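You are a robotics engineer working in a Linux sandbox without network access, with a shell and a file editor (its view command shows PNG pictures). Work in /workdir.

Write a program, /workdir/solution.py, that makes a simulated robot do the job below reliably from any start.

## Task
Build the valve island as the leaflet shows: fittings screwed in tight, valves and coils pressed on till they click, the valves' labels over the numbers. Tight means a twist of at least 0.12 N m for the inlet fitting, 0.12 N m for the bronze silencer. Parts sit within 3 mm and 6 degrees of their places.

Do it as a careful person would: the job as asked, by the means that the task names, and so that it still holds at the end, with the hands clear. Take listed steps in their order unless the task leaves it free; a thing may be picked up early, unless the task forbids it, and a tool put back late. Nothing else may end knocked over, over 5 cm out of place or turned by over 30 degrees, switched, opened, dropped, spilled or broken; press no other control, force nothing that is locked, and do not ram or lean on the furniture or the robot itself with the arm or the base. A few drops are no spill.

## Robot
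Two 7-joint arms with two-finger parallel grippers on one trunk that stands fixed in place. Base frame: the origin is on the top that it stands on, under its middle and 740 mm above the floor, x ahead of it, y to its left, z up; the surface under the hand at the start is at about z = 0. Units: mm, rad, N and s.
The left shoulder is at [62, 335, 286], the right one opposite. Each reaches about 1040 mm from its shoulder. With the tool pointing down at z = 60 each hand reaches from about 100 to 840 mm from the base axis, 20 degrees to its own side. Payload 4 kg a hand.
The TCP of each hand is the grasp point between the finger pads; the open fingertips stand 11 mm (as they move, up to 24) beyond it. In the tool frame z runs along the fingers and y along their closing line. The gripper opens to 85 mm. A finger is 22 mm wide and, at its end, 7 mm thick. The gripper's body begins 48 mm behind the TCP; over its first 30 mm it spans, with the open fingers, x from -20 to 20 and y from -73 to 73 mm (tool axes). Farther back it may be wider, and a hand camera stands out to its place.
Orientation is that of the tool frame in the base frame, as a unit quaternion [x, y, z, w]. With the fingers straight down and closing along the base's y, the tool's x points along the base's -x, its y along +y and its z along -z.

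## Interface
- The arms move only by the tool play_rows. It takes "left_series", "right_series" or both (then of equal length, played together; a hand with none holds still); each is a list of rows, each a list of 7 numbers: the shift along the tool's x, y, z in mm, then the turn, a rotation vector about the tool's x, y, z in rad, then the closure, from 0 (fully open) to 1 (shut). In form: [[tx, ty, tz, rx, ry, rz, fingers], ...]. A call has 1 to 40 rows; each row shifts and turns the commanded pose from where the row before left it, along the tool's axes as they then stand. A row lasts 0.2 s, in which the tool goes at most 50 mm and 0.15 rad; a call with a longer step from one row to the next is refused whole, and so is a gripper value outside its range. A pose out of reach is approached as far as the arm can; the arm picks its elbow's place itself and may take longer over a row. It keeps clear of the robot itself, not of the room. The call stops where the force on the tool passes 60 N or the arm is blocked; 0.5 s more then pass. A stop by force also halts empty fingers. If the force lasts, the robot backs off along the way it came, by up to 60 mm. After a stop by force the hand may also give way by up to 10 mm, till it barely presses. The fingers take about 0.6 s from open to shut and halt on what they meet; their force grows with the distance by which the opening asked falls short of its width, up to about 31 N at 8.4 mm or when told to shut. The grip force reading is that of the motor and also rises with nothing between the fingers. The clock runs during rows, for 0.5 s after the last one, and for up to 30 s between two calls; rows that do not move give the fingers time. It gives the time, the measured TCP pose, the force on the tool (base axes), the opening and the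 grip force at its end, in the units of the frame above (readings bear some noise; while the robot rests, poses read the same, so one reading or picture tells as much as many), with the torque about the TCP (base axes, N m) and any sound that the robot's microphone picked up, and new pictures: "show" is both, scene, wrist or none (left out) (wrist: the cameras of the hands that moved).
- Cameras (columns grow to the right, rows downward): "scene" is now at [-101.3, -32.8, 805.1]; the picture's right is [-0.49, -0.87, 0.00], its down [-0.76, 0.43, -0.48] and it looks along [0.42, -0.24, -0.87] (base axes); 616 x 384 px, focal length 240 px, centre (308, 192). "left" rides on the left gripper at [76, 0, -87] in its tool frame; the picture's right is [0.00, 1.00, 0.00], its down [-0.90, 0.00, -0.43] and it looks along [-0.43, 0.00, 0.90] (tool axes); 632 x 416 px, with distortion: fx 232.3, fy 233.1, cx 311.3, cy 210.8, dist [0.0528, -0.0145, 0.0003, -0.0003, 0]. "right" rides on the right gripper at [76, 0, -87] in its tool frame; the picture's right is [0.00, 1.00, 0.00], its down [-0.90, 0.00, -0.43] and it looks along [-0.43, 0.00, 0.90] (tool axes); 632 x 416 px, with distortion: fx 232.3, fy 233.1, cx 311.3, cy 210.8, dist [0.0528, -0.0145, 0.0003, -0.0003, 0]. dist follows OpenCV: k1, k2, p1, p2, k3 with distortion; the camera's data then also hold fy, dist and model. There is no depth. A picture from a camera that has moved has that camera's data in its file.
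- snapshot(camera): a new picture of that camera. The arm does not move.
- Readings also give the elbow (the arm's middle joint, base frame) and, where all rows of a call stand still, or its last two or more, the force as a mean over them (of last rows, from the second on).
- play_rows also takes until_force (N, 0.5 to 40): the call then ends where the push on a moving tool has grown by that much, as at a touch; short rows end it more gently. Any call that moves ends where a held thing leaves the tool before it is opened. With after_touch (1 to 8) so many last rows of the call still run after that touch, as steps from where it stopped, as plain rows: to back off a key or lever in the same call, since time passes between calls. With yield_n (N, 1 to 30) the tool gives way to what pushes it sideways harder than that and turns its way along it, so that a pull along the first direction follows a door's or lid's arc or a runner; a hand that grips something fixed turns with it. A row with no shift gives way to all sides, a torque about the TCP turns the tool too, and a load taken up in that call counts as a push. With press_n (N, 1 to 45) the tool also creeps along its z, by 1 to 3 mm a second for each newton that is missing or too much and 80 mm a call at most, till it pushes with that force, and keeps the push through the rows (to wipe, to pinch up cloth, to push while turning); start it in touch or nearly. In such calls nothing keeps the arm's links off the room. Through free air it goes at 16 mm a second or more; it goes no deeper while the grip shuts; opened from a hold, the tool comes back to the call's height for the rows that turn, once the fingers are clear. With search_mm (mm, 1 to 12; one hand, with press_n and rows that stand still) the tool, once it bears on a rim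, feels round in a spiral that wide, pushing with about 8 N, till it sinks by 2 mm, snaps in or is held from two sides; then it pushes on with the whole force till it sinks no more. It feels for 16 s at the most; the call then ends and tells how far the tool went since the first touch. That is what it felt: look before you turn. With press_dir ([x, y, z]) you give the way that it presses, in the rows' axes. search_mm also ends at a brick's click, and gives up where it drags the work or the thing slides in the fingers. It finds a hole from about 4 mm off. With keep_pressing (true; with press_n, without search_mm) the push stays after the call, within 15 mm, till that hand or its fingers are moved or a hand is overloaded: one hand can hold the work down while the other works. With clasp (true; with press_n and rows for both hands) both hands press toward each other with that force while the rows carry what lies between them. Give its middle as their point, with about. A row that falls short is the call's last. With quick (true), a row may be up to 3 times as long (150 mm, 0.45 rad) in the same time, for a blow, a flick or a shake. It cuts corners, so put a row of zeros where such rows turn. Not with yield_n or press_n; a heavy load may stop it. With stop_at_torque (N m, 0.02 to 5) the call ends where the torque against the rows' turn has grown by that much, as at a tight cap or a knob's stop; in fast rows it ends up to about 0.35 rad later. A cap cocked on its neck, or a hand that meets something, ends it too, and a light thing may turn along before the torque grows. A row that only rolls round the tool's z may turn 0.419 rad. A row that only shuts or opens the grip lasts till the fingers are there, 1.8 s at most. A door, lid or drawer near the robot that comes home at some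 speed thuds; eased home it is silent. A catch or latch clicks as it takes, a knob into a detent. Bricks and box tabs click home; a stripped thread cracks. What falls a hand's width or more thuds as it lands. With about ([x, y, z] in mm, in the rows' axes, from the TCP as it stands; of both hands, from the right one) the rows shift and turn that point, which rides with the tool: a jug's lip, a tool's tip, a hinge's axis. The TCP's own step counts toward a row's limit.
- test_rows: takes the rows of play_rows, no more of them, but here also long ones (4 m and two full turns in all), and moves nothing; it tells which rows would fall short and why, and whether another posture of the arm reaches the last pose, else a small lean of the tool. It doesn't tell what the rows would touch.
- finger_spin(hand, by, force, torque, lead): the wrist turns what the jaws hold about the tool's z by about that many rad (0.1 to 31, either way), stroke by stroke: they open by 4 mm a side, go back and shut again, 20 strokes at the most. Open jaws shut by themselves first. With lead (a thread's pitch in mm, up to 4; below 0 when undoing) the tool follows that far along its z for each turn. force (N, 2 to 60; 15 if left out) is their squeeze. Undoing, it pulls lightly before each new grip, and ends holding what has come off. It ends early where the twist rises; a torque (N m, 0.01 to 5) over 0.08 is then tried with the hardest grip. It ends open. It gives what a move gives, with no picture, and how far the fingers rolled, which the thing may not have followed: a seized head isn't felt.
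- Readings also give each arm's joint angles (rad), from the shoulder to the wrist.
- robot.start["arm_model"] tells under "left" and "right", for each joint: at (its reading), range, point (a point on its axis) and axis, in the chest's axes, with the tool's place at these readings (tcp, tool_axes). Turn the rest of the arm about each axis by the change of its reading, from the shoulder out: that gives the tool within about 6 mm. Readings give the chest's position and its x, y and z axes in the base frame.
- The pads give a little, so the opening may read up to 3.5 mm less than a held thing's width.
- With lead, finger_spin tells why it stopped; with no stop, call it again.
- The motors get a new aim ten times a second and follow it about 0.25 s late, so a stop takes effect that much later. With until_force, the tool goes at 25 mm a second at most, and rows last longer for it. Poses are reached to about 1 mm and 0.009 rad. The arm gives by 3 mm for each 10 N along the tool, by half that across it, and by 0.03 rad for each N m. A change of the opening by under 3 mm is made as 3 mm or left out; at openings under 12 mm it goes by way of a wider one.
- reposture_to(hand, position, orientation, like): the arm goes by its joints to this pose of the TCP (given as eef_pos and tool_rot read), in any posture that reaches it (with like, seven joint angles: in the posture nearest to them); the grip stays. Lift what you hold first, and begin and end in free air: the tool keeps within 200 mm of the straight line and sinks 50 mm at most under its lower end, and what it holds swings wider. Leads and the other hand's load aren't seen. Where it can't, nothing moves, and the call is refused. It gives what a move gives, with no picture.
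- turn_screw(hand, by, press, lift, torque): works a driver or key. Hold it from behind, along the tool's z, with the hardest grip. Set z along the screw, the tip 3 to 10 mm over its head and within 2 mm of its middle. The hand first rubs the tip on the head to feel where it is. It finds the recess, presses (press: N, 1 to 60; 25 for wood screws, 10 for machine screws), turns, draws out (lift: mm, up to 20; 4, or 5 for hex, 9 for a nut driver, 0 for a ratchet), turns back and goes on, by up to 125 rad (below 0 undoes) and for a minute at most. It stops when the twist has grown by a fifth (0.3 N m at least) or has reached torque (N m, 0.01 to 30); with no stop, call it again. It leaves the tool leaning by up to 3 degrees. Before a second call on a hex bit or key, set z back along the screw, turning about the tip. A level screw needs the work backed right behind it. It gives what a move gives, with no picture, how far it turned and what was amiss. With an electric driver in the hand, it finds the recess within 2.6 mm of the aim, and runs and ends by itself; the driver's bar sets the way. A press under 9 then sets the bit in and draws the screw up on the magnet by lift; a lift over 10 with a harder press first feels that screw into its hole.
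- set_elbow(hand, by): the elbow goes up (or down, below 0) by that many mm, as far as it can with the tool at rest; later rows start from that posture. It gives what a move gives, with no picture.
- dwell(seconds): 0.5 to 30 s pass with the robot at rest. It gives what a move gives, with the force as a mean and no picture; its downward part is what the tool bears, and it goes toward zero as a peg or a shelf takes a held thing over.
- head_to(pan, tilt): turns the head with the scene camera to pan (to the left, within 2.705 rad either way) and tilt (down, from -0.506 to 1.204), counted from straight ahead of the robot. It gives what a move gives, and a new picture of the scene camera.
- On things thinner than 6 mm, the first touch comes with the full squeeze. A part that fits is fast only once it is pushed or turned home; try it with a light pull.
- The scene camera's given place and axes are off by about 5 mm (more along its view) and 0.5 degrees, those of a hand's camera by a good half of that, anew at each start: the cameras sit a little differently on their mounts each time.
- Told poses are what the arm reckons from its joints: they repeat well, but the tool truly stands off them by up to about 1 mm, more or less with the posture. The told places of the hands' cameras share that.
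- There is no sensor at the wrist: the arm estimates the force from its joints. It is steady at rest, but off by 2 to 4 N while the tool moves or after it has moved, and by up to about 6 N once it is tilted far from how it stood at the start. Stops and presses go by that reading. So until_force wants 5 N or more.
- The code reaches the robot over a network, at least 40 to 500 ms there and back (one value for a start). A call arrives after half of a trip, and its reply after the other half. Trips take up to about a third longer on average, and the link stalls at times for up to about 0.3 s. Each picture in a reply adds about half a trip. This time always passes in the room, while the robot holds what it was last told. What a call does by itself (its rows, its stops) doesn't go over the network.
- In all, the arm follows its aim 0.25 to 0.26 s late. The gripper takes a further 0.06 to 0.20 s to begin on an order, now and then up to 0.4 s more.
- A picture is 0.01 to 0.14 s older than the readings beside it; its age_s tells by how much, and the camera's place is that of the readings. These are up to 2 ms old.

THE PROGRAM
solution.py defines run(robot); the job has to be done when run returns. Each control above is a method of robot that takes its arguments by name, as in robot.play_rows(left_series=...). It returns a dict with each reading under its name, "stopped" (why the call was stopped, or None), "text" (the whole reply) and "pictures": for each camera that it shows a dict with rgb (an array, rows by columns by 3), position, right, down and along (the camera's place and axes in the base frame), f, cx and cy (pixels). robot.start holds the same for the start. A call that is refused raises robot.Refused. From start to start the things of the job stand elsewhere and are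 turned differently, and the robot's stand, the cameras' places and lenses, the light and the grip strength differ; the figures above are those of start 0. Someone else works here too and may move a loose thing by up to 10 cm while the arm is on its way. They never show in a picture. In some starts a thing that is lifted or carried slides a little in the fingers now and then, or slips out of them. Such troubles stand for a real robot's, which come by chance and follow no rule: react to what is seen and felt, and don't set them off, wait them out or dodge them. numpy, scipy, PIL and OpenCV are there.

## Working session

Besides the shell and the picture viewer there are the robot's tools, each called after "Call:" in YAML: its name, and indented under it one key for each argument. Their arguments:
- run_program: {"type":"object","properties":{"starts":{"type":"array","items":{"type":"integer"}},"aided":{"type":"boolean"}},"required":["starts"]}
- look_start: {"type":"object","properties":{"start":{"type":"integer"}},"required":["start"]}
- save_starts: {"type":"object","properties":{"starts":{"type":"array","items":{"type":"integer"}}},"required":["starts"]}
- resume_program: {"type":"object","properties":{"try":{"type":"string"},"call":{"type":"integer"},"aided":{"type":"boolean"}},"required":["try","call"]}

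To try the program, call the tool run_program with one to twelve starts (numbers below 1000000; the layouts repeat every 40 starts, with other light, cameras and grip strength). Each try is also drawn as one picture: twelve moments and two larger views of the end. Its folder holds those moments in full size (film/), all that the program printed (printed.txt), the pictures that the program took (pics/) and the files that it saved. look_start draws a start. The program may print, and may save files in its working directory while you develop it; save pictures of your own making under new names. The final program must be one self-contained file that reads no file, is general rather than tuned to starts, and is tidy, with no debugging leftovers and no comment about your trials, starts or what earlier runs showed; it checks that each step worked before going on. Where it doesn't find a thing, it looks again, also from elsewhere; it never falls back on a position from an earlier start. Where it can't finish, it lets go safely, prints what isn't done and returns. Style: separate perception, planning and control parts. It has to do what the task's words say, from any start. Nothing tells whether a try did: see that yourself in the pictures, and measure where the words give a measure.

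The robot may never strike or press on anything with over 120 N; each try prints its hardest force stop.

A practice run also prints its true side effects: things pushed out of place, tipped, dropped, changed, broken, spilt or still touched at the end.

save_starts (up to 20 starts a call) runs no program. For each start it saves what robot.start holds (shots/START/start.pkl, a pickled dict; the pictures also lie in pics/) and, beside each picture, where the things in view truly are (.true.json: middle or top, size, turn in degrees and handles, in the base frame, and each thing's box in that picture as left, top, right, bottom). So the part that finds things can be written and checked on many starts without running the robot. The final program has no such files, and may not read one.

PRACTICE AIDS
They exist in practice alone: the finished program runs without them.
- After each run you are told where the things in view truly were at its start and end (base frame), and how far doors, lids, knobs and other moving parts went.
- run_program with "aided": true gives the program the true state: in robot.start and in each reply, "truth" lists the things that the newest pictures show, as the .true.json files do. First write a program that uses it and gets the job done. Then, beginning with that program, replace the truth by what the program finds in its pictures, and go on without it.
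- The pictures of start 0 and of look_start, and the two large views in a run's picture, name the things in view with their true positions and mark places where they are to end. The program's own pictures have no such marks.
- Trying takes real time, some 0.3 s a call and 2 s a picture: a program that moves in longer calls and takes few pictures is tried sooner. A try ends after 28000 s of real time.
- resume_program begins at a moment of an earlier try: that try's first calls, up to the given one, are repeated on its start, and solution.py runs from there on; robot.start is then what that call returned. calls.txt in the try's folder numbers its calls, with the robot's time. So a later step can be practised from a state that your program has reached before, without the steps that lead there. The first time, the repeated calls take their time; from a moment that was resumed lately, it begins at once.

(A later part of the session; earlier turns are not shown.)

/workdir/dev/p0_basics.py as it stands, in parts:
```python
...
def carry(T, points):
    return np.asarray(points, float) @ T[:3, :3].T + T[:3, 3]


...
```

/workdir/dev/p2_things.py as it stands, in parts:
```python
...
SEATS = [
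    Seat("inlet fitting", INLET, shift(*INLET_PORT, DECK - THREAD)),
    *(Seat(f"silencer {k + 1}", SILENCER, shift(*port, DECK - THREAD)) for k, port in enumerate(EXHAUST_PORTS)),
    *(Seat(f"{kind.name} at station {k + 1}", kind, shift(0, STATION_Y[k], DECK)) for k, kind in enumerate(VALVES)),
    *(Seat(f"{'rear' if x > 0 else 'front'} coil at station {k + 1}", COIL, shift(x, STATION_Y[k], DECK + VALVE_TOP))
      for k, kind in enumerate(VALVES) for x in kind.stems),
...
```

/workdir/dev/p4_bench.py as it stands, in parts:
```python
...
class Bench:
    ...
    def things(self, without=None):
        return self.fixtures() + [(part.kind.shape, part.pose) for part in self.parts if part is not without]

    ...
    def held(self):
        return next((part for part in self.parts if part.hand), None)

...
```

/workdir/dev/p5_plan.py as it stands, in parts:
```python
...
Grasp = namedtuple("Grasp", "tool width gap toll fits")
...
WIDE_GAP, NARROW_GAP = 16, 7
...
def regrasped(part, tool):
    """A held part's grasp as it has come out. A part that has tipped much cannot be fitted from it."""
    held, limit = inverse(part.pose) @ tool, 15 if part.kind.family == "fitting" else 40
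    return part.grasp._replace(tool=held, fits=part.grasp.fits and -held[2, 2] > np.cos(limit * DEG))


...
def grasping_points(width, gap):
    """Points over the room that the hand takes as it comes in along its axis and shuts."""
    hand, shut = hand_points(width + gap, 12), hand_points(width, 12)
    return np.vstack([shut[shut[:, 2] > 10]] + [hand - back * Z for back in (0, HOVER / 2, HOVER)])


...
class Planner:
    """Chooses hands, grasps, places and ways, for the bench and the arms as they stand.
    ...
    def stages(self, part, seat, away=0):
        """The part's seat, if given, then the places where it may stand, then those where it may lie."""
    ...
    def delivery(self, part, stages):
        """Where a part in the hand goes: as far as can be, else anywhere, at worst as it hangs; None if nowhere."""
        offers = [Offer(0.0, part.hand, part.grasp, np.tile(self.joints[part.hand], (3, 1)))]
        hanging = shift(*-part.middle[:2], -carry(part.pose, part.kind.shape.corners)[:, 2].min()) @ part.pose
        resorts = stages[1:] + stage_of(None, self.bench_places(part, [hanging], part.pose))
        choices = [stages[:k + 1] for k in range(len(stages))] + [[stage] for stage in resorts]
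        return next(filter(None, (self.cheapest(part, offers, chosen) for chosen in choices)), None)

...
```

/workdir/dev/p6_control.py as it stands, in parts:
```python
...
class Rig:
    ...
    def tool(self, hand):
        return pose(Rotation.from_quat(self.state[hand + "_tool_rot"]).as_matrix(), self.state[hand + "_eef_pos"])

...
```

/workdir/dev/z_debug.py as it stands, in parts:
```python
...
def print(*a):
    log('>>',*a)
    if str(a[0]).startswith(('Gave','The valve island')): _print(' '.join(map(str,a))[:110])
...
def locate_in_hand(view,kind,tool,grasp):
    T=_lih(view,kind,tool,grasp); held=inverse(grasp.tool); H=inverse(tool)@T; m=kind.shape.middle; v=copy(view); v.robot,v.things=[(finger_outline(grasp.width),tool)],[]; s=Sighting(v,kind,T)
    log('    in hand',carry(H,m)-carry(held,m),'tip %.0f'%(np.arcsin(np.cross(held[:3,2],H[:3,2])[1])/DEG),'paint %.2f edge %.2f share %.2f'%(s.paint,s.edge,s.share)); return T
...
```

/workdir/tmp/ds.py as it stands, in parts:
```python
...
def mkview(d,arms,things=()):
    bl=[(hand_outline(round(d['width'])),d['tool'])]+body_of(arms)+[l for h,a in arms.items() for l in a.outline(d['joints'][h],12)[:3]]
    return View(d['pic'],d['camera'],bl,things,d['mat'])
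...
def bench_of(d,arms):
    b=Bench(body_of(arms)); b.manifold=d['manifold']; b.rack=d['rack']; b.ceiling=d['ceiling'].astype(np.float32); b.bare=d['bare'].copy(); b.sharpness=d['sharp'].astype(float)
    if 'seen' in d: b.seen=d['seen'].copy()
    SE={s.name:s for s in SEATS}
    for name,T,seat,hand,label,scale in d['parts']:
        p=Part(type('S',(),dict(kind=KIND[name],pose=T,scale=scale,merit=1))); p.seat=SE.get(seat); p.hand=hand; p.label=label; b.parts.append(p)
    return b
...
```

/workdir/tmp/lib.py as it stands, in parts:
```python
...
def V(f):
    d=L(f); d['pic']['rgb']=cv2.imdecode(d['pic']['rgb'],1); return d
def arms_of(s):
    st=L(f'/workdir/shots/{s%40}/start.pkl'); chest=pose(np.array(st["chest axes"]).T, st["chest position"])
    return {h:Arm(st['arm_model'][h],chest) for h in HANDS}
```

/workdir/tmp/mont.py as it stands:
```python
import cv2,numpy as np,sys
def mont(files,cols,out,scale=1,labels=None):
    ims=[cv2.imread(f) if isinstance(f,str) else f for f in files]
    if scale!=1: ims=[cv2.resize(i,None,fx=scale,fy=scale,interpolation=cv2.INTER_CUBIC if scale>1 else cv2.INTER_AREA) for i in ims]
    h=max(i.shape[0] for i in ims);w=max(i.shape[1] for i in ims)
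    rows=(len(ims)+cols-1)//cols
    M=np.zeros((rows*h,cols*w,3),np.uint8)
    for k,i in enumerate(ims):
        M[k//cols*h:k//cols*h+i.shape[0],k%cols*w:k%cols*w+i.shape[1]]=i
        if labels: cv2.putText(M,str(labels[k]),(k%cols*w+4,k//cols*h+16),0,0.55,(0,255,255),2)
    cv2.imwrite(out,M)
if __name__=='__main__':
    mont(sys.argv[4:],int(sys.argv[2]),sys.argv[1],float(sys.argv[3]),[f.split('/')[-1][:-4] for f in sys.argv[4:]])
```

```bash
cd /workdir && for s in 80 84 94; do echo "=== $s"; n=$(grep -n "no place was found" runs/026_start$s/log.txt | head -1 | cut -d: -f1); sed -n "$((n-22)),$((n+14))p" runs/026_start$s/log.txt | cut -c1-220; done
```

```text
=== 80
>> The silencer 1 is fitted.
TAKE silencer [ 371.  -410.7   13.9] z[-0.98, -0.13, -0.12] x-84 right tool [ 349.  -413.6   26.5] z[0.12, 0.02, -0.99] x-172 w 23 16 -> lying [ 225.  -585.1   13.9] label inf cpu 45
  115 446 play r [ 289.4 -473.9  120.6] w 39.6 F [-0.7, -0.6, -1.4]
  116 450 repo r [ 341.  -414.9   91.3] w 39.6 F [-1.0, -3.7, 0.2]
  117 view r [ 256.1 -423.7  164.2] cpu 45
  118 452 play r [ 344.1 -414.1   73.9] w 39.6 F [0.3, -0.8, -1.2]
  119 455 play r [ 349.8 -413.9   26.3] w 39.6 F [-1.5, -0.3, -0.3] {'until_force': 7}
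  120 456 play r [ 350.1 -413.4   26.4] w 22.8 F [-2.3, -0.3, 0.4]
  121 458 play r [ 349.6 -413.6   91.4] w 22.8 F [0.4, 0.3, -3.0]
  122 463 repo r [ 224.9 -607.6  180.8] w 22.8 F [0.2, 0.4, -2.3]
  123 465 play r [ 224.6 -607.1   91. ] w 22.8 F [-0.9, 0.8, -0.5]
  124 view r [ 222.  -692.7  163.6] cpu 47
    in hand [-0.1  0.2 -0.3] tip 0 paint 0.86 edge 0.45 share 1.00
    place off [0. 0. 0.]
  125 467 repo r [ 234.8 -625.4   90.5] w 22.8 F [-0.6, 1.8, 1.9]
  126 view r [ 232.1 -710.9  163.2] cpu 48
    in hand [-0.   0.  -0.1] tip -0 paint 0.87 edge 0.48 share 1.00
    place off [0. 0. 0.]
  127 469 repo r [ 225.3 -635.7   90. ] w 22.8 F [-0.9, 2.9, 0.0]
  128 view r [ 222.6 -721.3  162.6] cpu 50
    in hand [-0. -0. -0.] tip 0 paint 0.85 edge 0.48 share 1.00
    place off [0. 0. 0.]
>> Setback: no place was found for the silencer
  129 472 play r [ 225.2 -636.2  131.6] w 22.8 F [-2.1, -0.2, -0.8]
>> Setback: no place was found for the silencer
  130 473 play r [ 225. -636.  131.] w 22.8 F [-2.1, 0.1, -0.9]
>> Setback: no place was found for the silencer
  131 474 play r [ 225.  -636.   130.9] w 22.8 F [-2.0, -0.1, -0.8]
>> Setback: no place was found for the silencer
  132 475 play r [ 225.  -636.   130.9] w 22.8 F [-2.1, 0.0, -0.9]
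>> Setback: no place was found for the silencer
  133 476 play r [ 225.  -636.   130.9] w 22.4 F [-2.0, -0.1, -0.9]
>> Setback: no place was found for the silencer
  134 477 play r [ 225.  -636.   130.9] w 22.4 F [-2.0, 0.1, -1.0]
>> Setback: no place was found for the silencer
  135 478 play r [ 225.  -636.   130.9] w 22.4 F [-2.0, -0.1, -1.0]
>> Setback: no place was found for the silencer
=== 84
  44 129 repo r [207.   97.6 170.3] w 85.2 F [-0.1, 1.8, 0.1]
  45 view r [244.9  33.5 255.4] cpu 30
    found [('inlet fitting', 'l', [-35.0, 89.0], 0.37), ('silencer', 'l', [272.0, 97.0], 0.27)] doubted []
TAKE inlet fitting [-52.4  92.   11.5] z[0.98, -0.19, 0.0] x79 right tool [-48.6  91.2  25.4] z[0.8, -0.16, -0.57] x-11 w 23 16 -> lying [-45.  205.   11.5] label inf cpu 38
  46 139 play r [207.2  97.7 169.9] w 39.7 F [0.1, 0.9, 0.6]
  47 140 play r [207.   97.2 210.4] w 39.7 F [0.0, 0.2, -1.6]
  48 143 repo r [  14.8 -166.7  379.9] w 39.7 F [-0.2, 0.2, -0.1]
  49 146 repo r [-194.  -119.6  179.9] w 39.7 F [0.4, 0.3, 1.2]
  50 150 repo r [-339.8    2.5  359.4] w 39.7 F [0.0, 0.4, -0.8]
  51 152 repo r [-100.2  102.3  102.7] w 39.7 F [-3.3, 0.1, -0.5]
  52 154 play r [-100.1  101.5   62.5] w 39.7 F [-0.7, 0.3, -0.8]
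  53 view r [-127.2  107.2  172.1] cpu 39
  54 156 play r [-85.7  96.3  52.6] w 39.7 F [-0.5, -0.6, -0.7]
  55 159 play r [-46.1  89.9  24.8] w 39.7 F [-1.9, -0.8, 0.3] {'until_force': 7}
  56 160 play r [-46.3  90.   24.8] w 22.9 F [-2.0, -1.0, 0.4]
  57 162 play r [-46.   90.1  90.7] w 22.9 F [-1.8, -0.4, -2.0]
  58 166 play r [-46.5  90.6 129.9] w 22.9 F [-0.9, -0.9, -2.3]
  59 168 repo r [-40.2 205.2 129.9] w 22.9 F [-0.1, -1.8, -0.5]
  60 169 play r [-40.4 205.   89.4] w 22.9 F [-0.4, -1.7, 0.1]
  61 view r [-67.7 205.4 199.1] cpu 43
    in hand [0. 0. 0.] tip -0 paint 0.79 edge 0.75 share 0.98
    place off [0. 0. 0.]
>> Setback: no place was found for the inlet fitting
  62 172 play r [-40.9 205.  130.9] w 22.9 F [0.0, -0.7, -1.3]
>> Setback: no place was found for the inlet fitting
  63 173 play r [-40.7 205.  130. ] w 22.9 F [0.3, -0.9, -1.4]
>> Setback: no place was found for the inlet fitting
  64 174 play r [-40.7 205.  130.1] w 22.9 F [0.4, -0.7, -1.3]
>> Setback: no place was found for the inlet fitting
  65 176 play r [-40.7 205.  130.1] w 22.9 F [0.4, -0.7, -1.3]
>> Setback: no place was found for the inlet fitting
  66 177 play r [-40.7 205.  130.1] w 22.9 F [0.3, -0.7, -1.2]
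>> Setback: no place was found for the inlet fitting
  67 178 play r [-40.7 205.  130.1] w 22.9 F [0.3, -0.7, -1.2]
>> Setback: no place was found for the inlet fitting
  68 179 play r [-40.7 205.  130.1] w 22.9 F [0.3, -0.8, -1.2]
>> Setback: no place was found for the inlet fitting
=== 94
  132 468 fing l [ 240.1 -172.5   59.3] w 34.4 F [0.9, -0.5, 1.5] {'torque': 0.2} {'fingers rolled': 14.661, 'strokes': 6} 2.838
  133 532 fing l [ 240.2 -172.2   58.9] w 34.4 F [0.9, -0.1, 0.3] {'torque': 0.2} the twist at the wrist rose to the torque asked for {'fingers rolled': 10.105, 'strokes': 6} 0.192
  134 533 play l [ 240.1 -172.6  124.3] w 34.4 F [-0.2, -0.6, -0.7]
  135 view l [ 233.8 -250.4  211.3] cpu 57
>> The silencer 1 is fitted.
TAKE silencer [ 328.1 -170.5   13.9] z[0.96, -0.26, -0.12] x86 left tool [ 349.5 -176.4   26.5] z[-0.12, 0.03, -0.99] x165 w 23 16 -> lying [  67.8 -165.1   13.9] label inf cpu 61
  137 538 play l [ 240.  -172.5  123.7] w 39.7 F [-0.2, -0.5, -0.8]
  138 545 repo l [ 357.4 -178.2   91.4] w 39.7 F [0.1, 0.1, -0.6]
  139 view l [ 294.  -158.1  187.6] cpu 61
  140 547 play l [ 355.4 -177.8   74.3] w 39.7 F [1.8, -0.1, 0.8]
  141 550 play l [ 348.8 -176.3   26.7] w 39.7 F [1.5, 0.4, 1.5] {'until_force': 7}
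  142 552 play l [ 349.3 -175.9   26.6] w 22.9 F [1.3, 0.5, 1.5]
  143 553 play l [ 349.4 -176.2   92.1] w 22.9 F [0.7, 0.5, -0.8]
  144 558 play l [ 348.8 -176.3  131.2] w 22.9 F [0.5, 1.0, -1.6]
  145 561 repo l [  86.1 -175.8   92.2] w 22.5 F [0.8, -0.3, -0.4]
  146 view l [  30.6 -140.2  188.8] cpu 66
    in hand [-0.1 -0.1 -0.5] tip 0 paint 0.81 edge 0.56 share 1.00
    place off [0. 0. 0.]
  147 563 repo l [  85.6 -174.8   90.3] w 22.5 F [1.1, -1.0, 0.3]
  148 view l [  30.  -139.2  186.8] cpu 67
    in hand [-0.   0.  -0.2] tip 0 paint 0.80 edge 0.56 share 1.00
    place off [0. 0. 0.]
>> Setback: no place was found for the silencer
  149 566 play l [  85.4 -175.   129.6] w 22.5 F [0.4, -0.4, -0.9]
>> Setback: no place was found for the silencer
  150 567 play l [  85.5 -175.4  130.6] w 22.5 F [1.8, 0.3, -0.5]
>> Setback: no place was found for the silencer
  151 568 play l [  85.5 -175.3  130.4] w 22.5 F [1.7, 0.4, -0.6]
>> Setback: no place was found for the silencer
  152 569 play l [  85.5 -175.3  130.4] w 22.5 F [1.9, 0.3, -0.7]
>> Setback: no place was found for the silencer
  153 570 play l [  85.5 -175.3  130.4] w 22.5 F [1.8, 0.3, -0.5]
>> Setback: no place was found for the silencer
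  154 571 play l [  85.5 -175.3  130.4] w 22.5 F [1.9, 0.3, -0.7]
>> Setback: no place was found for the silencer
  155 572 play l [  85.5 -175.3  130.4] w 22.5 F [1.7, 0.4, -0.6]
>> Setback: no place was found for the silencer
```

```bash
cd /workdir && cat tmp/lib.py | head -60; cat tmp/ds.py; cat tmp/c9.py; cat dev/p4*.py
```

```text
import glob,os
for _f in sorted(glob.glob('/workdir/dev/p[0-9]*.py')):
    exec(compile(open(_f).read(),_f,'exec'))
import pickle
from mont import mont
def L(f): return pickle.load(open(f,'rb'))
def gam(i,g=0.6): return (255*(np.clip(i,0,255)/255.)**g).astype(np.uint8)
def toolpose(last,h): return pose(Rotation.from_quat(last[h+'_tool_rot']).as_matrix(),last[h+'_eef_pos'])
def overlay(view,items,zoom=4,crop=None,pad=12,g=0.7):
    pts=[]
    for shape,T in items:
        i=shape.edges_seen(carry(inverse(T),view.eye)); P=carry(T,shape.edge[i]); P=P[view.shows(P,skip=shape)]; pts.append(view.project(P))
    allp=np.vstack(pts) if pts else np.zeros((0,2))
    if crop is None:
        if len(allp)==0: crop=(0,0,*view.size)
        else:
            a=np.maximum(allp.min(0)-pad,0).astype(int); b=np.minimum(allp.max(0)+pad,view.size).astype(int); crop=(*a,*b)
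    im=gam(view.rgb[crop[1]:crop[3],crop[0]:crop[2],::-1],g)
    if zoom>20: zoom=zoom/max(im.shape[:2])
    im=cv2.resize(im,None,fx=zoom,fy=zoom,interpolation=cv2.INTER_CUBIC)
    for p in allp:
        q=np.round((p-crop[:2]+0.5)*zoom-0.5).astype(int)
        if 0<=q[0]<im.shape[1] and 0<=q[1]<im.shape[0]: im[q[1]:q[1]+1+(zoom>1.9),q[0]:q[0]+1+(zoom>1.9)]=(255,0,255)
    return im
np.set_printoptions(precision=2,suppress=True,linewidth=170)
def ortho(view,T,xs,ys,z,res):
    # picture: up = +x, right = -y of frame T
    a=np.arange(xs[1],xs[0],-res); b=np.arange(ys[1],ys[0],-res)
    A,B=np.meshgrid(a,b,indexing='ij'); P=carry(T,np.dstack([A,B,np.full(A.shape,z)]))
    m=view.project(P).astype(np.float32)
    return cv2.remap(view.rgb,m,None,cv2.INTER_LINEAR)[...,::-1].astype(np.uint8).copy()
def truth(s):
    import json
    th={}
    for c in ['scene','left','right']:
        for t in json.load(open(f'/workdir/shots/{s}/pics/000_{c}.true.json'))['things']: th[(t['name'],tuple(t['centre']))]=t
    return list(th.values())
def V(f):
    d=L(f); d['pic']['rgb']=cv2.imdecode(d['pic']['rgb'],1); return d
def arms_of(s):
    st=L(f'/workdir/shots/{s%40}/start.pkl'); chest=pose(np.array(st["chest axes"]).T, st["chest position"])
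    return {h:Arm(st['arm_model'][h],chest) for h in HANDS}
import sys,time; sys.path.insert(0,'/workdir/tmp')
from lib import *
KIND={k.name:k for k in NEEDED}; KIND['solenoid coil']=COIL; KIND['bronze silencer']=SILENCER
def body_of(arms): return [(MAST,np.eye(4))]+[(COLUMN,shift(*a.foot)) for a in arms.values()]
def mkview(d,arms,things=()):
    bl=[(hand_outline(round(d['width'])),d['tool'])]+body_of(arms)+[l for h,a in arms.items() for l in a.outline(d['joints'][h],12)[:3]]
    return View(d['pic'],d['camera'],bl,things,d['mat'])
def build(run):
    s=int(run.split('start')[1]); arms=arms_of(s); fs=sorted(glob.glob(run+'/v*.pkl')); ds=[V(f) for f in fs]
    M=ds[-1]['manifold']; vs=[mkview(d,arms,[(MANIFOLD,M)]) for d in ds]
    things={}
    for k,d in enumerate(ds):
        for t in d['truth']:
            if t['name'] in KIND: things.setdefault((t['name'],tuple(t['centre'])),[t,[]])[1].append(k)
    out=[]
    for (name,c),(t,ks) in things.items():
        kind=KIND[name]; c=np.array(c); 
        moved=NEEDED[kind]==1 and sum(n==name for n,_ in things)>1
        cand=[k for k in (ks if moved else range(len(ds))) if vs[k].shows(c[None])[0] and vs[k].frames(c,25)]
        cand=sorted(cand,key=lambda k: vs[k].scale(c))[:3]
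        if not cand: continue
        best=(0,None)
        for resting in kind.rests:
            if kind is COIL and resting is not kind.rests[0]: continue
            if kind.family=='valve' and (rest_of(resting)=='upright')!=(c[2]>15): continue
            if kind.family=='fitting' and rest_of(resting)!='lying': continue
            for yaw in ([0] if kind is COIL else np.arange(36)*10*DEG):
              for roll in ([0,20,40] if kind.family=='fitting' else [0]):
                T=turn(Z,yaw)@resting@turn(Z,roll*DEG); T=shift(*((c-carry(T,kind.shape.middle))*(1,1,0)))@T
                sc=sum(edge_support(vs[k],kind.shape,T) for k in cand[:1])
                T=refine([(vs[k],kind.shape,np.eye(4)) for k in cand[:2]],lambda v: shift(*(c+(*v[:2],0)))@turn(Z,v[2])@shift(*-c)@T,(1.5,1.5,0.1),(4,2.5,1.5))
                sc=np.mean([edge_support(vs[k],kind.shape,T) for k in cand])
                if sc>best[0]: best=(sc,T)
        out.append(dict(name=kind.name,c=c,T=best[1],sup=best[0],views=ks if moved else None,yaw=t['yaw']))
    return dict(run=run,s=s,fs=fs,M=M,things=out)
if __name__=='__main__':
    from multiprocessing import Pool
    cv2.setNumThreads(1)
    R=Pool(2).map(build,sorted(glob.glob('runs/017*')))
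    pickle.dump(R,open('tmp/ds.pkl','wb'))
    for r in R: print(r['s'],len(r['things']),' '.join('%s:%.2f/%.1f'%(t['name'][:2],t['sup'],np.linalg.norm((carry(t['T'],KIND[t['name']].shape.middle)-t['c'])[:2])) for t in r['things']))
def bench_of(d,arms):
    b=Bench(body_of(arms)); b.manifold=d['manifold']; b.rack=d['rack']; b.ceiling=d['ceiling'].astype(np.float32); b.bare=d['bare'].copy(); b.sharpness=d['sharp'].astype(float)
    if 'seen' in d: b.seen=d['seen'].copy()
    SE={s.name:s for s in SEATS}
    for name,T,seat,hand,label,scale in d['parts']:
        p=Part(type('S',(),dict(kind=KIND[name],pose=T,scale=scale,merit=1))); p.seat=SE.get(seat); p.hand=hand; p.label=label; b.parts.append(p)
    return b
def mapimg(H,z=3,top=300):
    im=cv2.applyColorMap(np.uint8(255*np.sqrt(np.clip(H/top,0,1)))[::-1,::-1],cv2.COLORMAP_TURBO); return cv2.resize(im,(220*z,140*z),interpolation=cv2.INTER_NEAREST)
def dump_bench(b):
    return dict(manifold=b.manifold,rack=b.rack,ceiling=b.ceiling.astype(np.uint16),bare=b.bare,seen=b.seen,sharp=b.sharpness.astype(np.float16),parts=[(p.kind.name,p.pose,p.seat and p.seat.name,p.hand,p.label,p.scale) for p in b.parts])
import sys; sys.path.insert(0,'/workdir/tmp')
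from ds import *
B=L('tmp/benches.pkl'); arms=arms_of(4); b=bench_of(B[44],arms); J={h:a.parked(np.zeros(7)) for h,a in arms.items()}
part=b.loose(INLET)[0]; P=Planner(arms,b,J,'right'); st=P.stages(part,SEATS[0]); frame=grasp_frame(INLET,part.pose)
for s in st:
    of=P.offers(part,part.pose,s); print([(o.hand,o.grasp.width,o.grasp.gap,(frame@o.grasp.tool)[:3,2].round(2).tolist(),o.postures[1].round(1).tolist()) for o in of][:4],len(list(islice(P.transfers(part,of,s),20))))
seen=set()
for o in of:
  for tr in islice(P.transfers(part,[o],s),2):
    cost, hand, grasp, _, place, here, there = tr; later=P.after(hand,there[1]); on=later.cheapest(part,later.offers(part,place,st[-2]),st[:-1]); room=P.room(hand,part); pts=load_points(INLET,grasp)
    print(hand,grasp.width,grasp.gap,'%.1f'%cost,place[:3,3],on and round(on.cost,1),[bool(room.route(here[2],there[2],pts,m)) for m in (15,3)],[(h,room.passes(q,q,pts)) for h,q in room.lifts(here[2])],here[2].round(1))
print([ (t.hand,t.grasp.width,round(t.cost,1)) for t in islice(P.transfers(part,of,s),40)])
# --- The bench as it is known ---------------------------------------------------------

CELL, MAP_CORNER, MAP_SIZE = 10.0, np.array([-400.0, -1100.0]), (140, 220)
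CELLS = np.dstack([(np.indices(MAP_SIZE).transpose(1, 2, 0) + 0.5) * CELL + MAP_CORNER, np.zeros(MAP_SIZE)])
LEVELS, TALL, WALL = (25, 50, 80, 120, 170, 230), 290.0, 2000.0
SHARP = 1.75


def map_values(heights, points):
    """What a map of the bench, of any fineness, holds under these points."""
    cell = np.float32(CELL * MAP_SIZE[0] / len(heights))
    rows, columns = (np.clip((points[..., k] - MAP_CORNER[k]) / cell, 0, heights.shape[k] - 1).astype(int)
                     for k in (0, 1))
    return heights[rows, columns]


def draw_heights(heights, things):
    """Raises a map of the bench to the tops of these things."""
    cell = CELL * MAP_SIZE[0] / len(heights)
    pieces = [carry(T, np.vstack([solid.low, solid.high])) for shape, T in things for solid in shape.solids]
    drawn = np.zeros_like(heights)
    for corners in sorted(pieces, key=lambda corners: corners[:, 2].max()):
        outline = np.int32(16 * ((corners[:, :2] - MAP_CORNER) / cell - 0.5))[:, ::-1]
        cv2.fillConvexPoly(drawn, cv2.convexHull(outline.copy()), float(corners[:, 2].max()), shift=4)
    return np.maximum(heights, drawn)


def widened(heights, cells):
    return cv2.dilate(heights, cv2.getStructuringElement(cv2.MORPH_ELLIPSE, (2 * cells + 1,) * 2))


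def footprint(things, cells):
    """The cells under these things and within so many cells of them."""
    return widened(draw_heights(np.zeros(MAP_SIZE, np.float32), things), cells) > 0


def patches(mask, cells):
    """The parts of a map that are at least so many cells across."""
    core = cv2.erode(np.uint8(mask), np.ones((cells, cells)), anchor=(0, 0))
    return cv2.dilate(core, np.ones((cells, cells)), anchor=(cells - 1, cells - 1)) > 0


def around(place, reach):
    return np.linalg.norm((CELLS - place)[..., :2], axis=-1) < reach


def shaded(heights, eye, points):
    """Whether anything in a map of heights may stand between the eye and each point."""
    shares = np.linspace(0, 1, 40)[:, None, None] * min(1, TALL / eye[2])
    way = points + shares * (eye - points)
    return (way[..., 2] < map_values(heights, way)).any(0)


class Part:
    """A part as last seen. label is the evidence that its pose has the label at the right end."""

    def __init__(self, seen):
        self.kind, self.pose, self.scale, self.merit = seen.kind, seen.pose, seen.scale, seen.merit
        self.label = 0.0 if self.kind.stems else np.inf
        self.seat, self.hand, self.grasp = None, None, None
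        self.failures, self.label_looks, self.is_vetted = Counter(), 0, False

    @property
    def middle(self):
        return carry(self.pose, self.kind.shape.middle)

    def read_label(self, view):
        """Adds what the picture tells of a valve's ends; returns whether the pose had to be turned round."""
        if self.kind.stems:
            evidence = label_evidence if len(self.kind.stems) == 2 else stem_evidence
            self.label = min(self.label, 1.5) + evidence(view, self.kind, self.pose)
        if self.label >= 0:
            return False
        self.pose, self.label = self.pose @ turn(Z, np.pi), -self.label
        return True

    def overlaps(self, kind, T):
        corners = carry(inverse(self.pose) @ T, np.vstack([kind.shape.skin, kind.shape.middle]))
        return np.mean(self.kind.shape.depth(corners) < 1.0) > 0.1


class Bench:
    """The manifold, the rack and the parts, and maps of the rest.

    For each cell, ceiling is how high anything there may stand, bare whether the mat showed
    there at the last look, seen whether any look is still good, and sharpness that look's mm per pixel.
    """

    def __init__(self, robot_body):
        self.robot_body = robot_body
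        self.manifold, self.rack, self.parts, self.lost = None, None, [], set()
        self.ceiling = np.float32(TALL * (CELLS[..., 0] > 0))
        self.bare, self.seen = np.zeros(MAP_SIZE, bool), CELLS[..., 0] < 0
        self.sharpness = np.full(MAP_SIZE, np.inf)

    def fixtures(self):
        return [(shape, T) for shape, T in ((MANIFOLD, self.manifold), (RACK, self.rack)) if T is not None]

    def things(self, without=None):
        return self.fixtures() + [(part.kind.shape, part.pose) for part in self.parts if part is not without]

    def loose(self, kind=None):
        return [part for part in self.parts if not (part.seat or part.hand) and kind in (None, part.kind)]

    def unsure(self):
        return [part for part in self.loose() if part.merit < 0.25]

    def held(self):
        return next((part for part in self.parts if part.hand), None)

    def missing(self):
        return list(NEEDED - Counter(part.kind for part in self.parts))

    def is_filled(self, seat):
        return any(part.seat is seat for part in self.parts)

    def rack_places(self):
        """Where a fitting stands in each hole of the rack."""
        return [] if self.rack is None else [self.rack @ shift(*hole, RACK_TOP - THREAD) for hole in RACK_HOLES]

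    def clutter(self):
        """The heights of the big things that have no part in the job."""
        rest = np.where(footprint(self.things() + self.robot_body, 1), np.float32(0), self.ceiling)
        levels = [np.float32(level * patches(rest >= level, 6)) for level in (*LEVELS, TALL)]
        return np.minimum(rest, widened(np.max(levels, 0), 2))

    def searched_area(self):
        """Where loose parts may lie: round the manifold, on the mat or not seen yet."""
        mat = cv2.morphologyEx(np.uint8(self.bare), cv2.MORPH_CLOSE, np.ones((9, 9))) > 0
        near = (np.abs(carry(inverse(self.manifold), CELLS)[..., :2]) < (480, 620)).all(-1)
        return near & (mat & (self.clutter() == 0) | ~self.seen) & ~footprint(self.robot_body, 1)

    def strays(self):
        """Where something small lies that is not yet known."""
        if self.manifold is None:
            return np.zeros(MAP_SIZE, bool)
        unknown = (self.ceiling > 0) & self.searched_area() & ~footprint(self.things() + self.robot_body, 2)
        return patches(unknown, 2)

    def sighted_strays(self):
        return self.strays() & self.seen

    def unexplained(self):
        return self.strays() | patches(self.searched_area() & ~self.seen, 2)

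    def obstacles(self):
        """The heights of all that is not a known thing, with the wall behind the mat."""
        heights = np.maximum(self.clutter(), np.minimum(self.ceiling, 50) * self.strays())
        heights[CELLS[..., 0] > CELLS[self.bare, 0].max(initial=700) + CELL] = WALL
        return heights

    def carve(self, view):
        """Updates the maps. Where the mat shows behind a point, nothing stands as high as that point."""
        clear, covered = (change(view.paints["mat"], np.ones((3, 3))) for change in (cv2.erode, cv2.dilate))

        def shown(points):
            steep = unit(view.eye - points)[..., 2] > 0.25
            steep[steep] = view.shows(view.on_bench(points[steep]))
            return steep

        showing, pixels = shown(CELLS), view.project(CELLS)
        bare = showing & (sample(clear, pixels) > 0.6)
        new = showing & self.bare & (sample(covered, pixels) < 0.15) & (view.scale(CELLS) < 4)
        new[new] = ~shaded(widened(self.clutter(), 1), view.eye, CELLS[new])
        self.bare, self.seen = (self.bare | bare) & ~new, self.seen | showing
        self.ceiling[new], self.ceiling[bare] = TALL, 0
        for level in LEVELS:
            higher = self.ceiling > level
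            points = CELLS[higher] + level * Z
            free = (sample(clear, view.project(points)) > 0.6) & shown(points)
            self.ceiling[higher] = np.where(free, level, self.ceiling[higher])

    def absorb(self, view):
        """Learns from a hand's picture; returns the loose parts that it bears out."""
        view.things = self.things()
        if self.rack is None:
            self.find_rack(view)
        confirmed, doubted = self.recheck(view)
        view.things = self.fixtures() + [(part.kind.shape, part.pose) for part in self.parts if part not in doubted]
        self.carve(view)
        confirmed += self.discover(view, doubted)
        view.things = self.things()
        for part in confirmed:
            part.read_label(view)
        near = (view.scale(CELLS) < SHARP) & view.frames(CELLS, 20)
        near[near] = view.shows(CELLS[near])
        self.sharpness[near] = np.minimum(self.sharpness[near], view.scale(CELLS[near]))
        return confirmed

    def find_rack(self, view):
        rough, score = find_block(view, RACK, view.eye, 300)
        if score > 0.7 and view.scale(rough[:3, 3]) < SHARP:
            T, support = fit_block(view, RACK, rough)
            self.rack = T if support > 0.52 else None

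    def recheck(self, view):
        """Sorts the loose parts that should show into those that do and those in doubt."""
        confirmed, doubted = [], []
        for part in self.loose():
            if view.scale(part.middle) > SHARP or not view.frames(part.middle, 12):
                continue
            seen = Sighting(view, part.kind, part.pose)
            if seen.share > 0.5 and (seen.scale < 1.1 * part.scale or not seen.credible):
                seen = sight(view, part.kind, part.pose)
                seen = polished(view, seen) if seen.merit < 0.6 else seen
                if seen.credible:
                    part.pose, part.scale, part.merit = seen.pose, seen.scale, seen.merit
            if seen.credible:
                confirmed.append(part)
            elif seen.share > 0.7 and seen.paint < 0.3:
                self.forget(part)
            elif seen.share > 0.7:
                doubted.append(part)
        return confirmed, doubted

    def forget(self, part):
        """Drops a part that is no longer where it was; the bench round it wants a new look."""
        self.parts = [other for other in self.parts if other is not part]
        self.lost.add(part.kind)
        region = around(part.middle, 150) & self.searched_area()
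        self.sharpness[region], self.seen[region] = np.inf, False

    def lift(self, part):
        """Notes that the place where a part lay is free."""
        self.ceiling[footprint([(part.kind.shape, part.pose)], 2) & (self.clutter() == 0)] = 0

    def discover(self, view, doubted):
        """Looks for the parts that are missing or unsure, and drops the entries that they replace."""
        unsure = doubted + self.unsure()
        known = [part for part in self.parts if part not in unsure and not part.hand]
        kinds = [kind for kind in NEEDED if kind in self.missing() + [part.kind for part in unsure]]
        if not kinds:
            return []
        view.things = self.fixtures() + [(part.kind.shape, part.pose) for part in self.parts if part not in unsure]
        taken = draw_heights(np.zeros(np.multiply(MAP_SIZE, 2), np.float32),
                             self.fixtures() + [(part.kind.shape, part.pose) for part in known])
        grid = ground(view.eye, 360, 3, 14)
        allowed = ((view.scale(grid) < SHARP) & (map_values(taken, grid) == 0)
                   & map_values(self.searched_area(), grid))
        allowed[allowed] = view.shows(grid[allowed]) & ~shaded(self.clutter(), view.eye, grid[allowed])
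        pixels = view.project(grid)
        sightings = [best_sighting(view, kind, seed) for kind in kinds
                     for seed in seeds(view, kind, grid, pixels, allowed)[:NEEDED[kind] + 2]]
        sightings += [sight(view, kind, place) for kind, place in product(kinds, self.rack_places())
                      if kind.family == "fitting" and view.scale(place[:3, 3]) < SHARP and view.frames(place[:3, 3])]
        found = []
        for seen in sorted((seen for seen in sightings if seen and seen.convincing), key=lambda seen: -seen.merit):
            rivals = [part for part in self.parts if not part.hand and part.overlaps(seen.kind, seen.pose)
                      or part.kind is seen.kind and NEEDED[seen.kind] == 1]
            if all(part in doubted or part in unsure and part.merit < seen.merit for part in rivals):
                found.append(Part(seen))
                found[-1].failures = sum((part.failures for part in rivals), Counter())
                self.parts = [part for part in self.parts if part not in rivals] + found[-1:]
        return found

    def discover_fallen(self, views, kind, centre):
        """Looks in pictures from different sides for a part that has fallen on to the things about a place."""
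        cells = np.stack([ground(centre, 120, 4, z) for z in range(10, 100, 4)])
        alike = [(part.kind.shape, part.pose) for part in self.parts if part.kind.mark.paint == kind.mark.paint]
        hull = np.ones(cells.shape[:-1])
        for view in views:
            view.things = alike + [thing for thing in self.fixtures() if thing[0].solids[0].paint == kind.mark.paint]
            hull *= view.likelihood(kind.mark.paint, view.project(cells)) * view.shows(view.on_bench(cells))
            view.things = self.things()
        hull, sightings = gaussian_filter(hull, 1.2), []
        while hull.max() > 0.12 and len(sightings) < 5:
            place = cells.reshape(-1, 3)[hull.argmax()]
            for _ in range(3):
                near = np.linalg.norm(cells - place, axis=-1) < kind.shape.radius
                place = np.average(cells[near], 0, hull[near] ** 2)
            hull[near] = 0
            sightings.append(sight_anyhow(views, kind, place))
        best = best_of(seen for seen in sightings if seen.credible and seen.merit > 0.2
                       and not any(part.overlaps(kind, seen.pose) for part in self.parts))
        if best:
            self.parts.append(Part(best))
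            for view in views:
                self.parts[-1].read_label(view)


def locate_seat(view, bench, shape):
    """The pose of the manifold or the rack as this picture has it, so that the hand's own errors cancel."""
    T = bench.manifold if shape is MANIFOLD else bench.rack
    pieces = [(view, shape, np.eye(4))]
    pieces += [(view, part.kind.shape, part.seat.place) for part in bench.parts
               if shape is MANIFOLD and part.seat and part.kind.family == "valve"]
    return refine(pieces, lambda values: T @ twist((*values[:2], 0, 0, 0, values[2])),
                  (1.5, 1.5, 0.005), (4, 3, 2, 1.5))


def locate_in_hand(view, kind, tool, grasp):
    """A held part's pose, seeing whether it has slid or tipped between the pads.

    One picture tells little of a small part's distance, so its shift is put down to a slide
    along the fingers. A part counts as tipped only where that fits clearly better.
    """
    view, shape, is_small = copy(view), kind.shape, kind.family != "valve"
    view.robot, view.things = [(finger_outline(grasp.width), tool)], []
    gripped = best_roll(view, kind, tool @ inverse(grasp.tool))
    pivot = pose(tool[:3, :3], carry(gripped, shape.middle))

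    def slid(motion):
        return pivot @ twist(motion) @ inverse(pivot) @ gripped

    def motion_of(T):
        moved = inverse(pivot) @ T @ inverse(gripped) @ pivot
        return np.r_[moved[:3, 3], rotation_between(np.eye(4), moved)]

    def best_fit(tips):
        trials = np.array([slid((x, 0, z, 0, tip, 0)) for x, z, tip in lattice((9, 0.75), (10, 2), (tips, 5 * DEG))])
        fits = [refine([(view, shape, np.eye(4))], lambda values: slid(motion_of(start) + values),
                       (2, 0.4, 2, 0.001, 0.001 + tips / 6, 0.001), (3, 2, 1.5, 1.2))
                for start in [gripped] + likeliest(view, shape, gripped, trials, 4)]
        return max((edge_support(view, shape, T) - np.linalg.norm(motion_of(T)[:3] / (40, 40, 50)) - tips / 3,
                    tuple(motion_of(T))) for T in fits)

    rolls_instead = is_small and abs(grasp.tool[2, 1]) > 0.7
    x, y, z, _, tip, _ = max(map(best_fit, [0] if rolls_instead else [0, 20 * DEG]))[1]
    if is_small:
        across = unit(np.cross(carry(inverse(tool), pivot[:3, 3]) - HAND_CAMERA[:3, 3], Y))
        likely = across * (1, 0, 5)
        x, _, z = likely * ((x, y, z) @ across) / (likely @ across)
    return slid((x, y, z, 0, tip, 0))
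```

```bash
cd /workdir && export OMP_NUM_THREADS=1 && cat > tmp/d1.py <<'E'
import sys; sys.path.insert(0,'/workdir/tmp')
from ds import *
for s,n in ((80,128),(84,61),(94,148)):
    d=V(f'runs/026_start{s}/v{n:04d}.pkl'); arms=arms_of(s); b=bench_of(d,arms); part=b.held(); part.grasp=Grasp(*d['grasp'])
    v=mkview(d,arms,b.things()); g0=part.grasp
    for stage in (0,1):
        if stage:
            part.pose=locate_in_hand(v,part.kind,d['tool'],part.grasp); part.grasp=regrasped(part,d['tool'])
        P=Planner(arms,b,d['joints'],part.hand); st=P.stages(part,SEATS[1]); t=P.delivery(part,st)
        pl=st[-1].places[0]; pts=carry(pl@part.grasp.tool,grasping_points(part.grasp.width,NARROW_GAP))
        print(s,stage,t and t.place[:3,3],'lowest hand point',pts[:,2].min(),part.grasp.tool[:3,3])
E
python tmp/d1.py; sed -n 1,253p dev/p2*.py
```

```text
80 0 [ 225.   -613.41   13.71] lowest hand point -25.214989049664048 [  4.88 -13.93  20.77]
80 1 None lowest hand point -53.74229602305428 [ -0.16 -14.71  20.78]
84 0 [-45.  205.   11.5] lowest hand point 1.2043409961069997 [13.3   0.    4.26]
84 1 None lowest hand point -8.431967204497177 [11.5  -6.69  4.25]
94 0 [  66.26 -164.3    13.28] lowest hand point -11.114259650566439 [11.23 -9.6  20.08]
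94 1 None lowest hand point -11.230552448494958 [11.1  -9.46 20.03]
# --- The work -------------------------------------------------------------------------
# The manifold's frame: origin on the bench under its middle, x away from the numbers,
# y towards the inlet. A part's frame: origin under its foot, z up as it is fitted; a
# valve's label is at its -x end.

DECK = 30.0
PIN_X, PIN_HEIGHT = (-20.0, 8.0), 6.5
STATION_Y = [38.0 * (2.5 - k) for k in range(6)]
INLET_PORT, EXHAUST_PORTS = (0.0, 143.0), [(25.0, -143.0), (-25.0, -143.0)]
RACK_TOP, RACK_HOLES = 12.0, [(0.0, y) for y in (-55.0, 0.0, 55.0)]
VALVE_TOP, STEM_TOP, STEM_X = 26.0, 47.0, 26.0
COIL_HEIGHT = 22.0
THREAD = 8.0

# The leaflet: the valves from station 1 to 6, each with its number of stems.
VALVE_ROW = [("red", 2), ("white", 1), ("blue", 2), ("yellow", 1), ("green", 1), ("orange", 2)]

MANIFOLD = Shape(
    [centred_box(90, 326, (0, DECK), "pale", lines="top"), centred_box(96, 356, (0, 6), lines="none")]
    + [rod((4.0, 3.3), (DECK, DECK + PIN_HEIGHT - 0.3), None, at, lines="outline")
       for at in product(PIN_X, STATION_Y)],
    rings=[circle(6.7, DECK - 0.9, at) for at in [INLET_PORT] + EXHAUST_PORTS], spacing=4, grain=12)
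RACK = Shape(
    [centred_box(36, 156, (0, RACK_TOP), "slate", lines="top"), centred_box(40, 176, (0, 3), lines="none")],
    rings=[circle(6.8, RACK_TOP, at) for at in RACK_HOLES], spacing=3, grain=8)
VALVE_BODY = Shape([centred_box(82, 20, (0, VALVE_TOP))], spacing=1000)


class Kind:
    """A sort of part.

    rests lists its poses on the bench, and guises those of them that look different;
    mark is the solid whose paint tells it best.
    """

    def __init__(self, name, family, shape, mark, rests, paints, stems=()):
        self.name, self.family, self.shape, self.mark = name, family, shape, mark
        self.rests, self.paints, self.stems = rests, paints, stems
        self.guises = rests[:2] if len(stems) == 2 else rests


def rest_of(T):
    return "upright" if T[2, 2] > 0.7 else "inverted" if T[2, 2] < -0.7 else "lying"


def valve_kind(colour, count):
    """Either end may have the label, so they have no paint; the stems mirror the body."""
    paint, stems = "pale" if colour == "white" else colour, (STEM_X, -STEM_X)[:count]
    solids = [centred_box(82, 20, (0, 8), "pale"), centred_box(82, 20, (8, VALVE_TOP), paint)]
    solids += [centred_box(83, 17, (10, 24), lines="none")]
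    solids += [rod(4.4, (VALVE_TOP, STEM_TOP - 1), f"pale {paint}", (x, 0), lines="outline") for x in stems]
    lying = [shift(z=10) @ turn(X, side * 90 * DEG) @ shift(z=-17) for side in (1, -1)]
    return Kind(colour + " valve", "valve", Shape(solids), solids[1], [np.eye(4)] + lying, (paint,), stems)


def fitting_kind(name, nut_paint, head, droop, paints):
    solids = [rod(6, (0, THREAD), "bronze", lines="outline"), hexagon(20, (THREAD, 20), nut_paint)] + head
    lying = shift(z=11.5) @ turn(Y, 90 * DEG + droop) @ shift(z=-20)
    on_head = shift(z=head[-1].high[0, 2]) @ turn(X, np.pi)
    return Kind(name, "fitting", Shape(solids, spacing=2, grain=3.5), head[-1], [np.eye(4), lying, on_head], paints)


def coil_kind():
    ring = [(point, Z, "pale mat") for point in circle(7.4, COIL_HEIGHT, corners=12)]
    bore = [(point, Z, "dark") for point in circle(2.5, COIL_HEIGHT, corners=5)]
    solids = [rod(10.7, (0, COIL_HEIGHT), "dark slate", top_paint="", lines="outline"),
              rod(11.05, (13.5, 18.5), "bronze pale", top_paint="", lines="none")]
    shape = Shape(solids, [circle(9.45, COIL_HEIGHT), circle(5.45, COIL_HEIGHT)], ring + bore, 2, 4.4)
    lying = shift(z=10.7) @ turn(Y, 90 * DEG) @ shift(z=-COIL_HEIGHT / 2)
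    on_head = shift(z=COIL_HEIGHT) @ turn(X, np.pi)
    return Kind("coil", "coil", shape, solids[0], [np.eye(4), lying, on_head], ("dark", "pale bronze"))


VALVES = [valve_kind(colour, count) for colour, count in VALVE_ROW]
INLET = fitting_kind("inlet fitting", "pale slate", [rod(9.5, (20, 32), "pale"), rod(9.7, (32, 36), "blue")],
                     0.0, ("pale", "blue"))
SILENCER = fitting_kind("silencer", "bronze", [rod((8.7, 7.7), (20, 43.5), "bronze")], 7 * DEG, ("bronze",))
COIL = coil_kind()

Seat = namedtuple("Seat", "name kind place")
"""Where a part belongs, in the manifold's frame."""

# The seats in the order of the leaflet's steps.
SEATS = [
    Seat("inlet fitting", INLET, shift(*INLET_PORT, DECK - THREAD)),
    *(Seat(f"silencer {k + 1}", SILENCER, shift(*port, DECK - THREAD)) for k, port in enumerate(EXHAUST_PORTS)),
    *(Seat(f"{kind.name} at station {k + 1}", kind, shift(0, STATION_Y[k], DECK)) for k, kind in enumerate(VALVES)),
    *(Seat(f"{'rear' if x > 0 else 'front'} coil at station {k + 1}", COIL, shift(x, STATION_Y[k], DECK + VALVE_TOP))
      for k, kind in enumerate(VALVES) for x in kind.stems),
]
NEEDED = Counter(seat.kind for seat in SEATS)


# --- The robot ------------------------------------------------------------------------

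HANDS = ("left", "right")
FULL_OPENING = 85
HAND_CAMERA = aim((-0.430, 0, 0.903), Y, (76.35, 0, -86.8))
PALM = [box((-20, 20), (-45, 45), (-95, -47)), rod(41, (-170, -88)),
        box((-57, -30), (-20, 20), (-118, -73))]
CAMERA_BODY = [box((67, 104), (-14, 14), (-112, -73)), box((35, 91), (-47, 47), (-162, -132))]
MAST_RINGS = np.linspace(rectangle((-40, 15), (-17, 17), 110), rectangle((-150, -65), (-17, 17), 650), 5)
MAST = Shape([rod(53, (0, 48)), rod(47, (48, 66)), box((-125, 75), (-29, 29), (86, 110)),
              *map(Solid, MAST_RINGS, MAST_RINGS[1:])], spacing=1000)
COLUMN = Shape([rod(48, (0, 335))], spacing=1000)


def finger_reach(width):
    """How far the fingertips stand beyond the TCP at this opening."""
    return np.sqrt(57.5 ** 2 - (width / 2 - 5.5) ** 2) - 33.0


def fingers(width, pieces):
    """Boxes for both fingers; a piece is its half width, its span outward and its span up."""
    tip = finger_reach(width)
    return [box((-half, half), side * (width / 2 + np.array(out)), (tip - up[1], tip - up[0]))
            for side in (1, -1) for half, out, up in pieces]


@lru_cache(maxsize=None)
def finger_outline(width):
    """The fingers and the palm without the linkage, which hides little of a held part."""
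    pieces = [(11, (0, 7), (0, 37.5)), (7, (7, 13), (7, 26)), (14, (4, 22), (26, 44))]
    return Shape(fingers(width, pieces) + PALM, spacing=1000)


@lru_cache(maxsize=None)
def hand_solids(width):
    solids, tip, gap = list(finger_outline(width).solids), finger_reach(width), width / 2
    for side in (1, -1):
        knuckle = side * np.array([15, 62 + gap / 7])
        solids += [box((-19, 19), (side * max(gap - 14, 3), side * (gap + 16)), (-92, tip - 40)),
                   box((-13, 13), knuckle, (-96, tip - 82)),
                   Solid(rectangle((-13, 13), knuckle, tip - 82),
                         rectangle((-13, 13), (side * (gap + 8), side * (gap + 32)), tip - 44))]
    return solids


@lru_cache(maxsize=None)
def hand_outline(width):
    """The hand as it blocks its own camera."""
    return Shape(hand_solids(width), spacing=1000)


def pads(width):
    """The finger pads as the hand's camera sees them."""
    solids = []
    for pad in fingers(width, [(10.8, (0.1, 6.8), (4.0, 38.0))]):
        tip = pad.high * (0.7, 1, 1) + (0, 0, 3.0)
        solids += [pad, Solid(pad.high, tip, lines="outline")]
    return Shape(solids, spacing=2)


def ball_angles(turns, sign):
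    """The angles about z, y and z that make up these rotations; the middle one has that sign."""
    return np.column_stack([np.arctan2(sign * turns[:, 1, 2], sign * turns[:, 0, 2]),
                            sign * np.arccos(np.clip(turns[:, 2, 2], -1, 1)),
                            np.arctan2(sign * turns[:, 2, 1], -sign * turns[:, 2, 0])])


class Arm:
    """The kinematics of one arm, for many postures at once."""

    LINKS = ((0, 1, 48), (1, 3, 52), (3, 5, 48), (5, 6, 44), (6, 7, 95))

    def __init__(self, model, chest):
        self.at = np.array(model["at"])
        self.limits = np.array(model["range"])
        self.points = carry(chest, model["point"])
        self.axes = unit(np.array(model["axis"]) @ chest[:3, :3].T)
        x, _, z = model["tool_axes"]
        self.tool = chest @ aim(z, x, model["tcp"])
        self.foot = self.points[0] * (1, 1, 0)
        (tool,), (points,), (axes,) = self.forward(np.zeros(7))
        self.signs = np.sign(axes.sum(1))
        self.shoulder = self.foot + Z * points[1, 2]
        self.lengths = np.diff([points[1, 2], points[3, 2], points[5, 2], tool[2, 3]])
        self.mounting = tool[:3, :3]

    def forward(self, joints):
        """The tool poses, and the points and directions of the joints' axes."""
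        joints = np.atleast_2d(joints)
        R, t = np.broadcast_to(np.eye(3), (len(joints), 3, 3)), np.zeros((len(joints), 3))
        points, axes = [], []
        for point, axis, angle in zip(self.points, self.axes, (joints - self.at).T[:, :, None, None]):
            points.append(R @ point + t)
            axes.append(R @ axis)
            K = np.cross(np.eye(3), axis)
            R = R @ (np.eye(3) + np.sin(angle) * K + (1 - np.cos(angle)) * (K @ K))
            t = points[-1] - R @ point
        T = np.tile(np.eye(4), (len(joints), 1, 1))
        T[:, :3, :3], T[:, :3, 3] = R, t
        return T @ self.tool, np.stack(points, 1), np.stack(axes, 1)

    def backward(self, tools, swivel, wrist):
        """The joint angles for tool poses, not numbers where those are too far or too near.

        swivel is the elbow's angle from its highest place, wrist the sign of the wrist's bend.
        """
        upper, fore, hand = self.lengths
        span = tools[:, :3, 3] - hand * tools[:, :3, 2] - self.shoulder
        far, along = np.linalg.norm(span, axis=1, keepdims=True), unit(span)
        cosine = (upper ** 2 + far ** 2 - fore ** 2) / (2 * upper * far)
        cosine = np.where(np.abs(cosine) < 1, cosine, np.nan)
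        up, swivel = unit(Z - along * along[:, 2:]), np.reshape(swivel, (-1, 1))
        out = up * np.cos(swivel) + np.cross(along, up) * np.sin(swivel)
        first = along * cosine + out * np.sqrt(1 - cosine ** 2)
        second, hinge = (span - upper * first) / fore, np.cross(out, along)
        above, below = (np.stack([np.cross(hinge, link), hinge, link], -1) for link in (first, second))
        rest = below.transpose(0, 2, 1) @ tools[:, :3, :3] @ self.mounting.T
        return self.signs * np.column_stack([
            ball_angles(above, np.where(above[:, 2, 0] < 0, 1, -1)),
            np.arccos(np.clip((first * second).sum(1), -1, 1)), ball_angles(rest, wrist)])

    def swivel(self, joints):
        """The elbow's angle from its highest place."""
        points = self.forward(joints)[1][0]
        along, elbow = unit(points[5] - points[1]), points[3] - points[1]
        up = unit(Z - along * along[2])
        return np.arctan2(elbow @ np.cross(along, up), elbow @ up)

    def allows(self, joints, slack):
        return ((joints > self.limits[:, 0] + slack) & (joints < self.limits[:, 1] - slack)).all(-1)

    def hanging(self, towards, reach, height, roll):
        """The posture with the tool pointing down at that bearing, reach and height from the foot."""
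        tool = aim(-Z, Y, self.foot + reach * heading(towards) + height * Z)
        return np.r_[self.backward(tool[None], 0, 1)[0, :6], roll]

    def parked(self, joints):
        """The posture in which the arm waits, out at its own side."""
        return self.hanging(np.sign(self.foot[1]) * 125 * DEG, 330, 360, np.clip(joints[6], -2.5, 2.5))

    @cached_property
    def vias(self):
        """High postures by way of which the arm may get from one posture to another."""
        return [self.hanging(towards * DEG, reach, height, 0) for towards in range(-140, 141, 35)
                for reach, height in ((170, 380), (360, 360), (330, 180), (520, 360))]

    def outline(self, joints, margin):
        """The links, and last the hand, as shapes with their poses."""
        (tool,), (points,), _ = self.forward(joints)
        points = np.vstack([self.foot, points[1:], tool[:3, 3] - 60 * tool[:3, 2]])
        return [(link_shape(round(np.linalg.norm(points[b] - points[a]), -1), radius + margin),
                 aim(points[b] - points[a], (0.6, 0.7, 0.01), points[a])) for a, b, radius in self.LINKS]


@lru_cache(maxsize=None)
def link_shape(length, radius):
    ends = [circle(1.05 * radius, z, corners=10) for z in (-radius, length + radius)]
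    return Shape([Solid(*ends, lines="none")])
```

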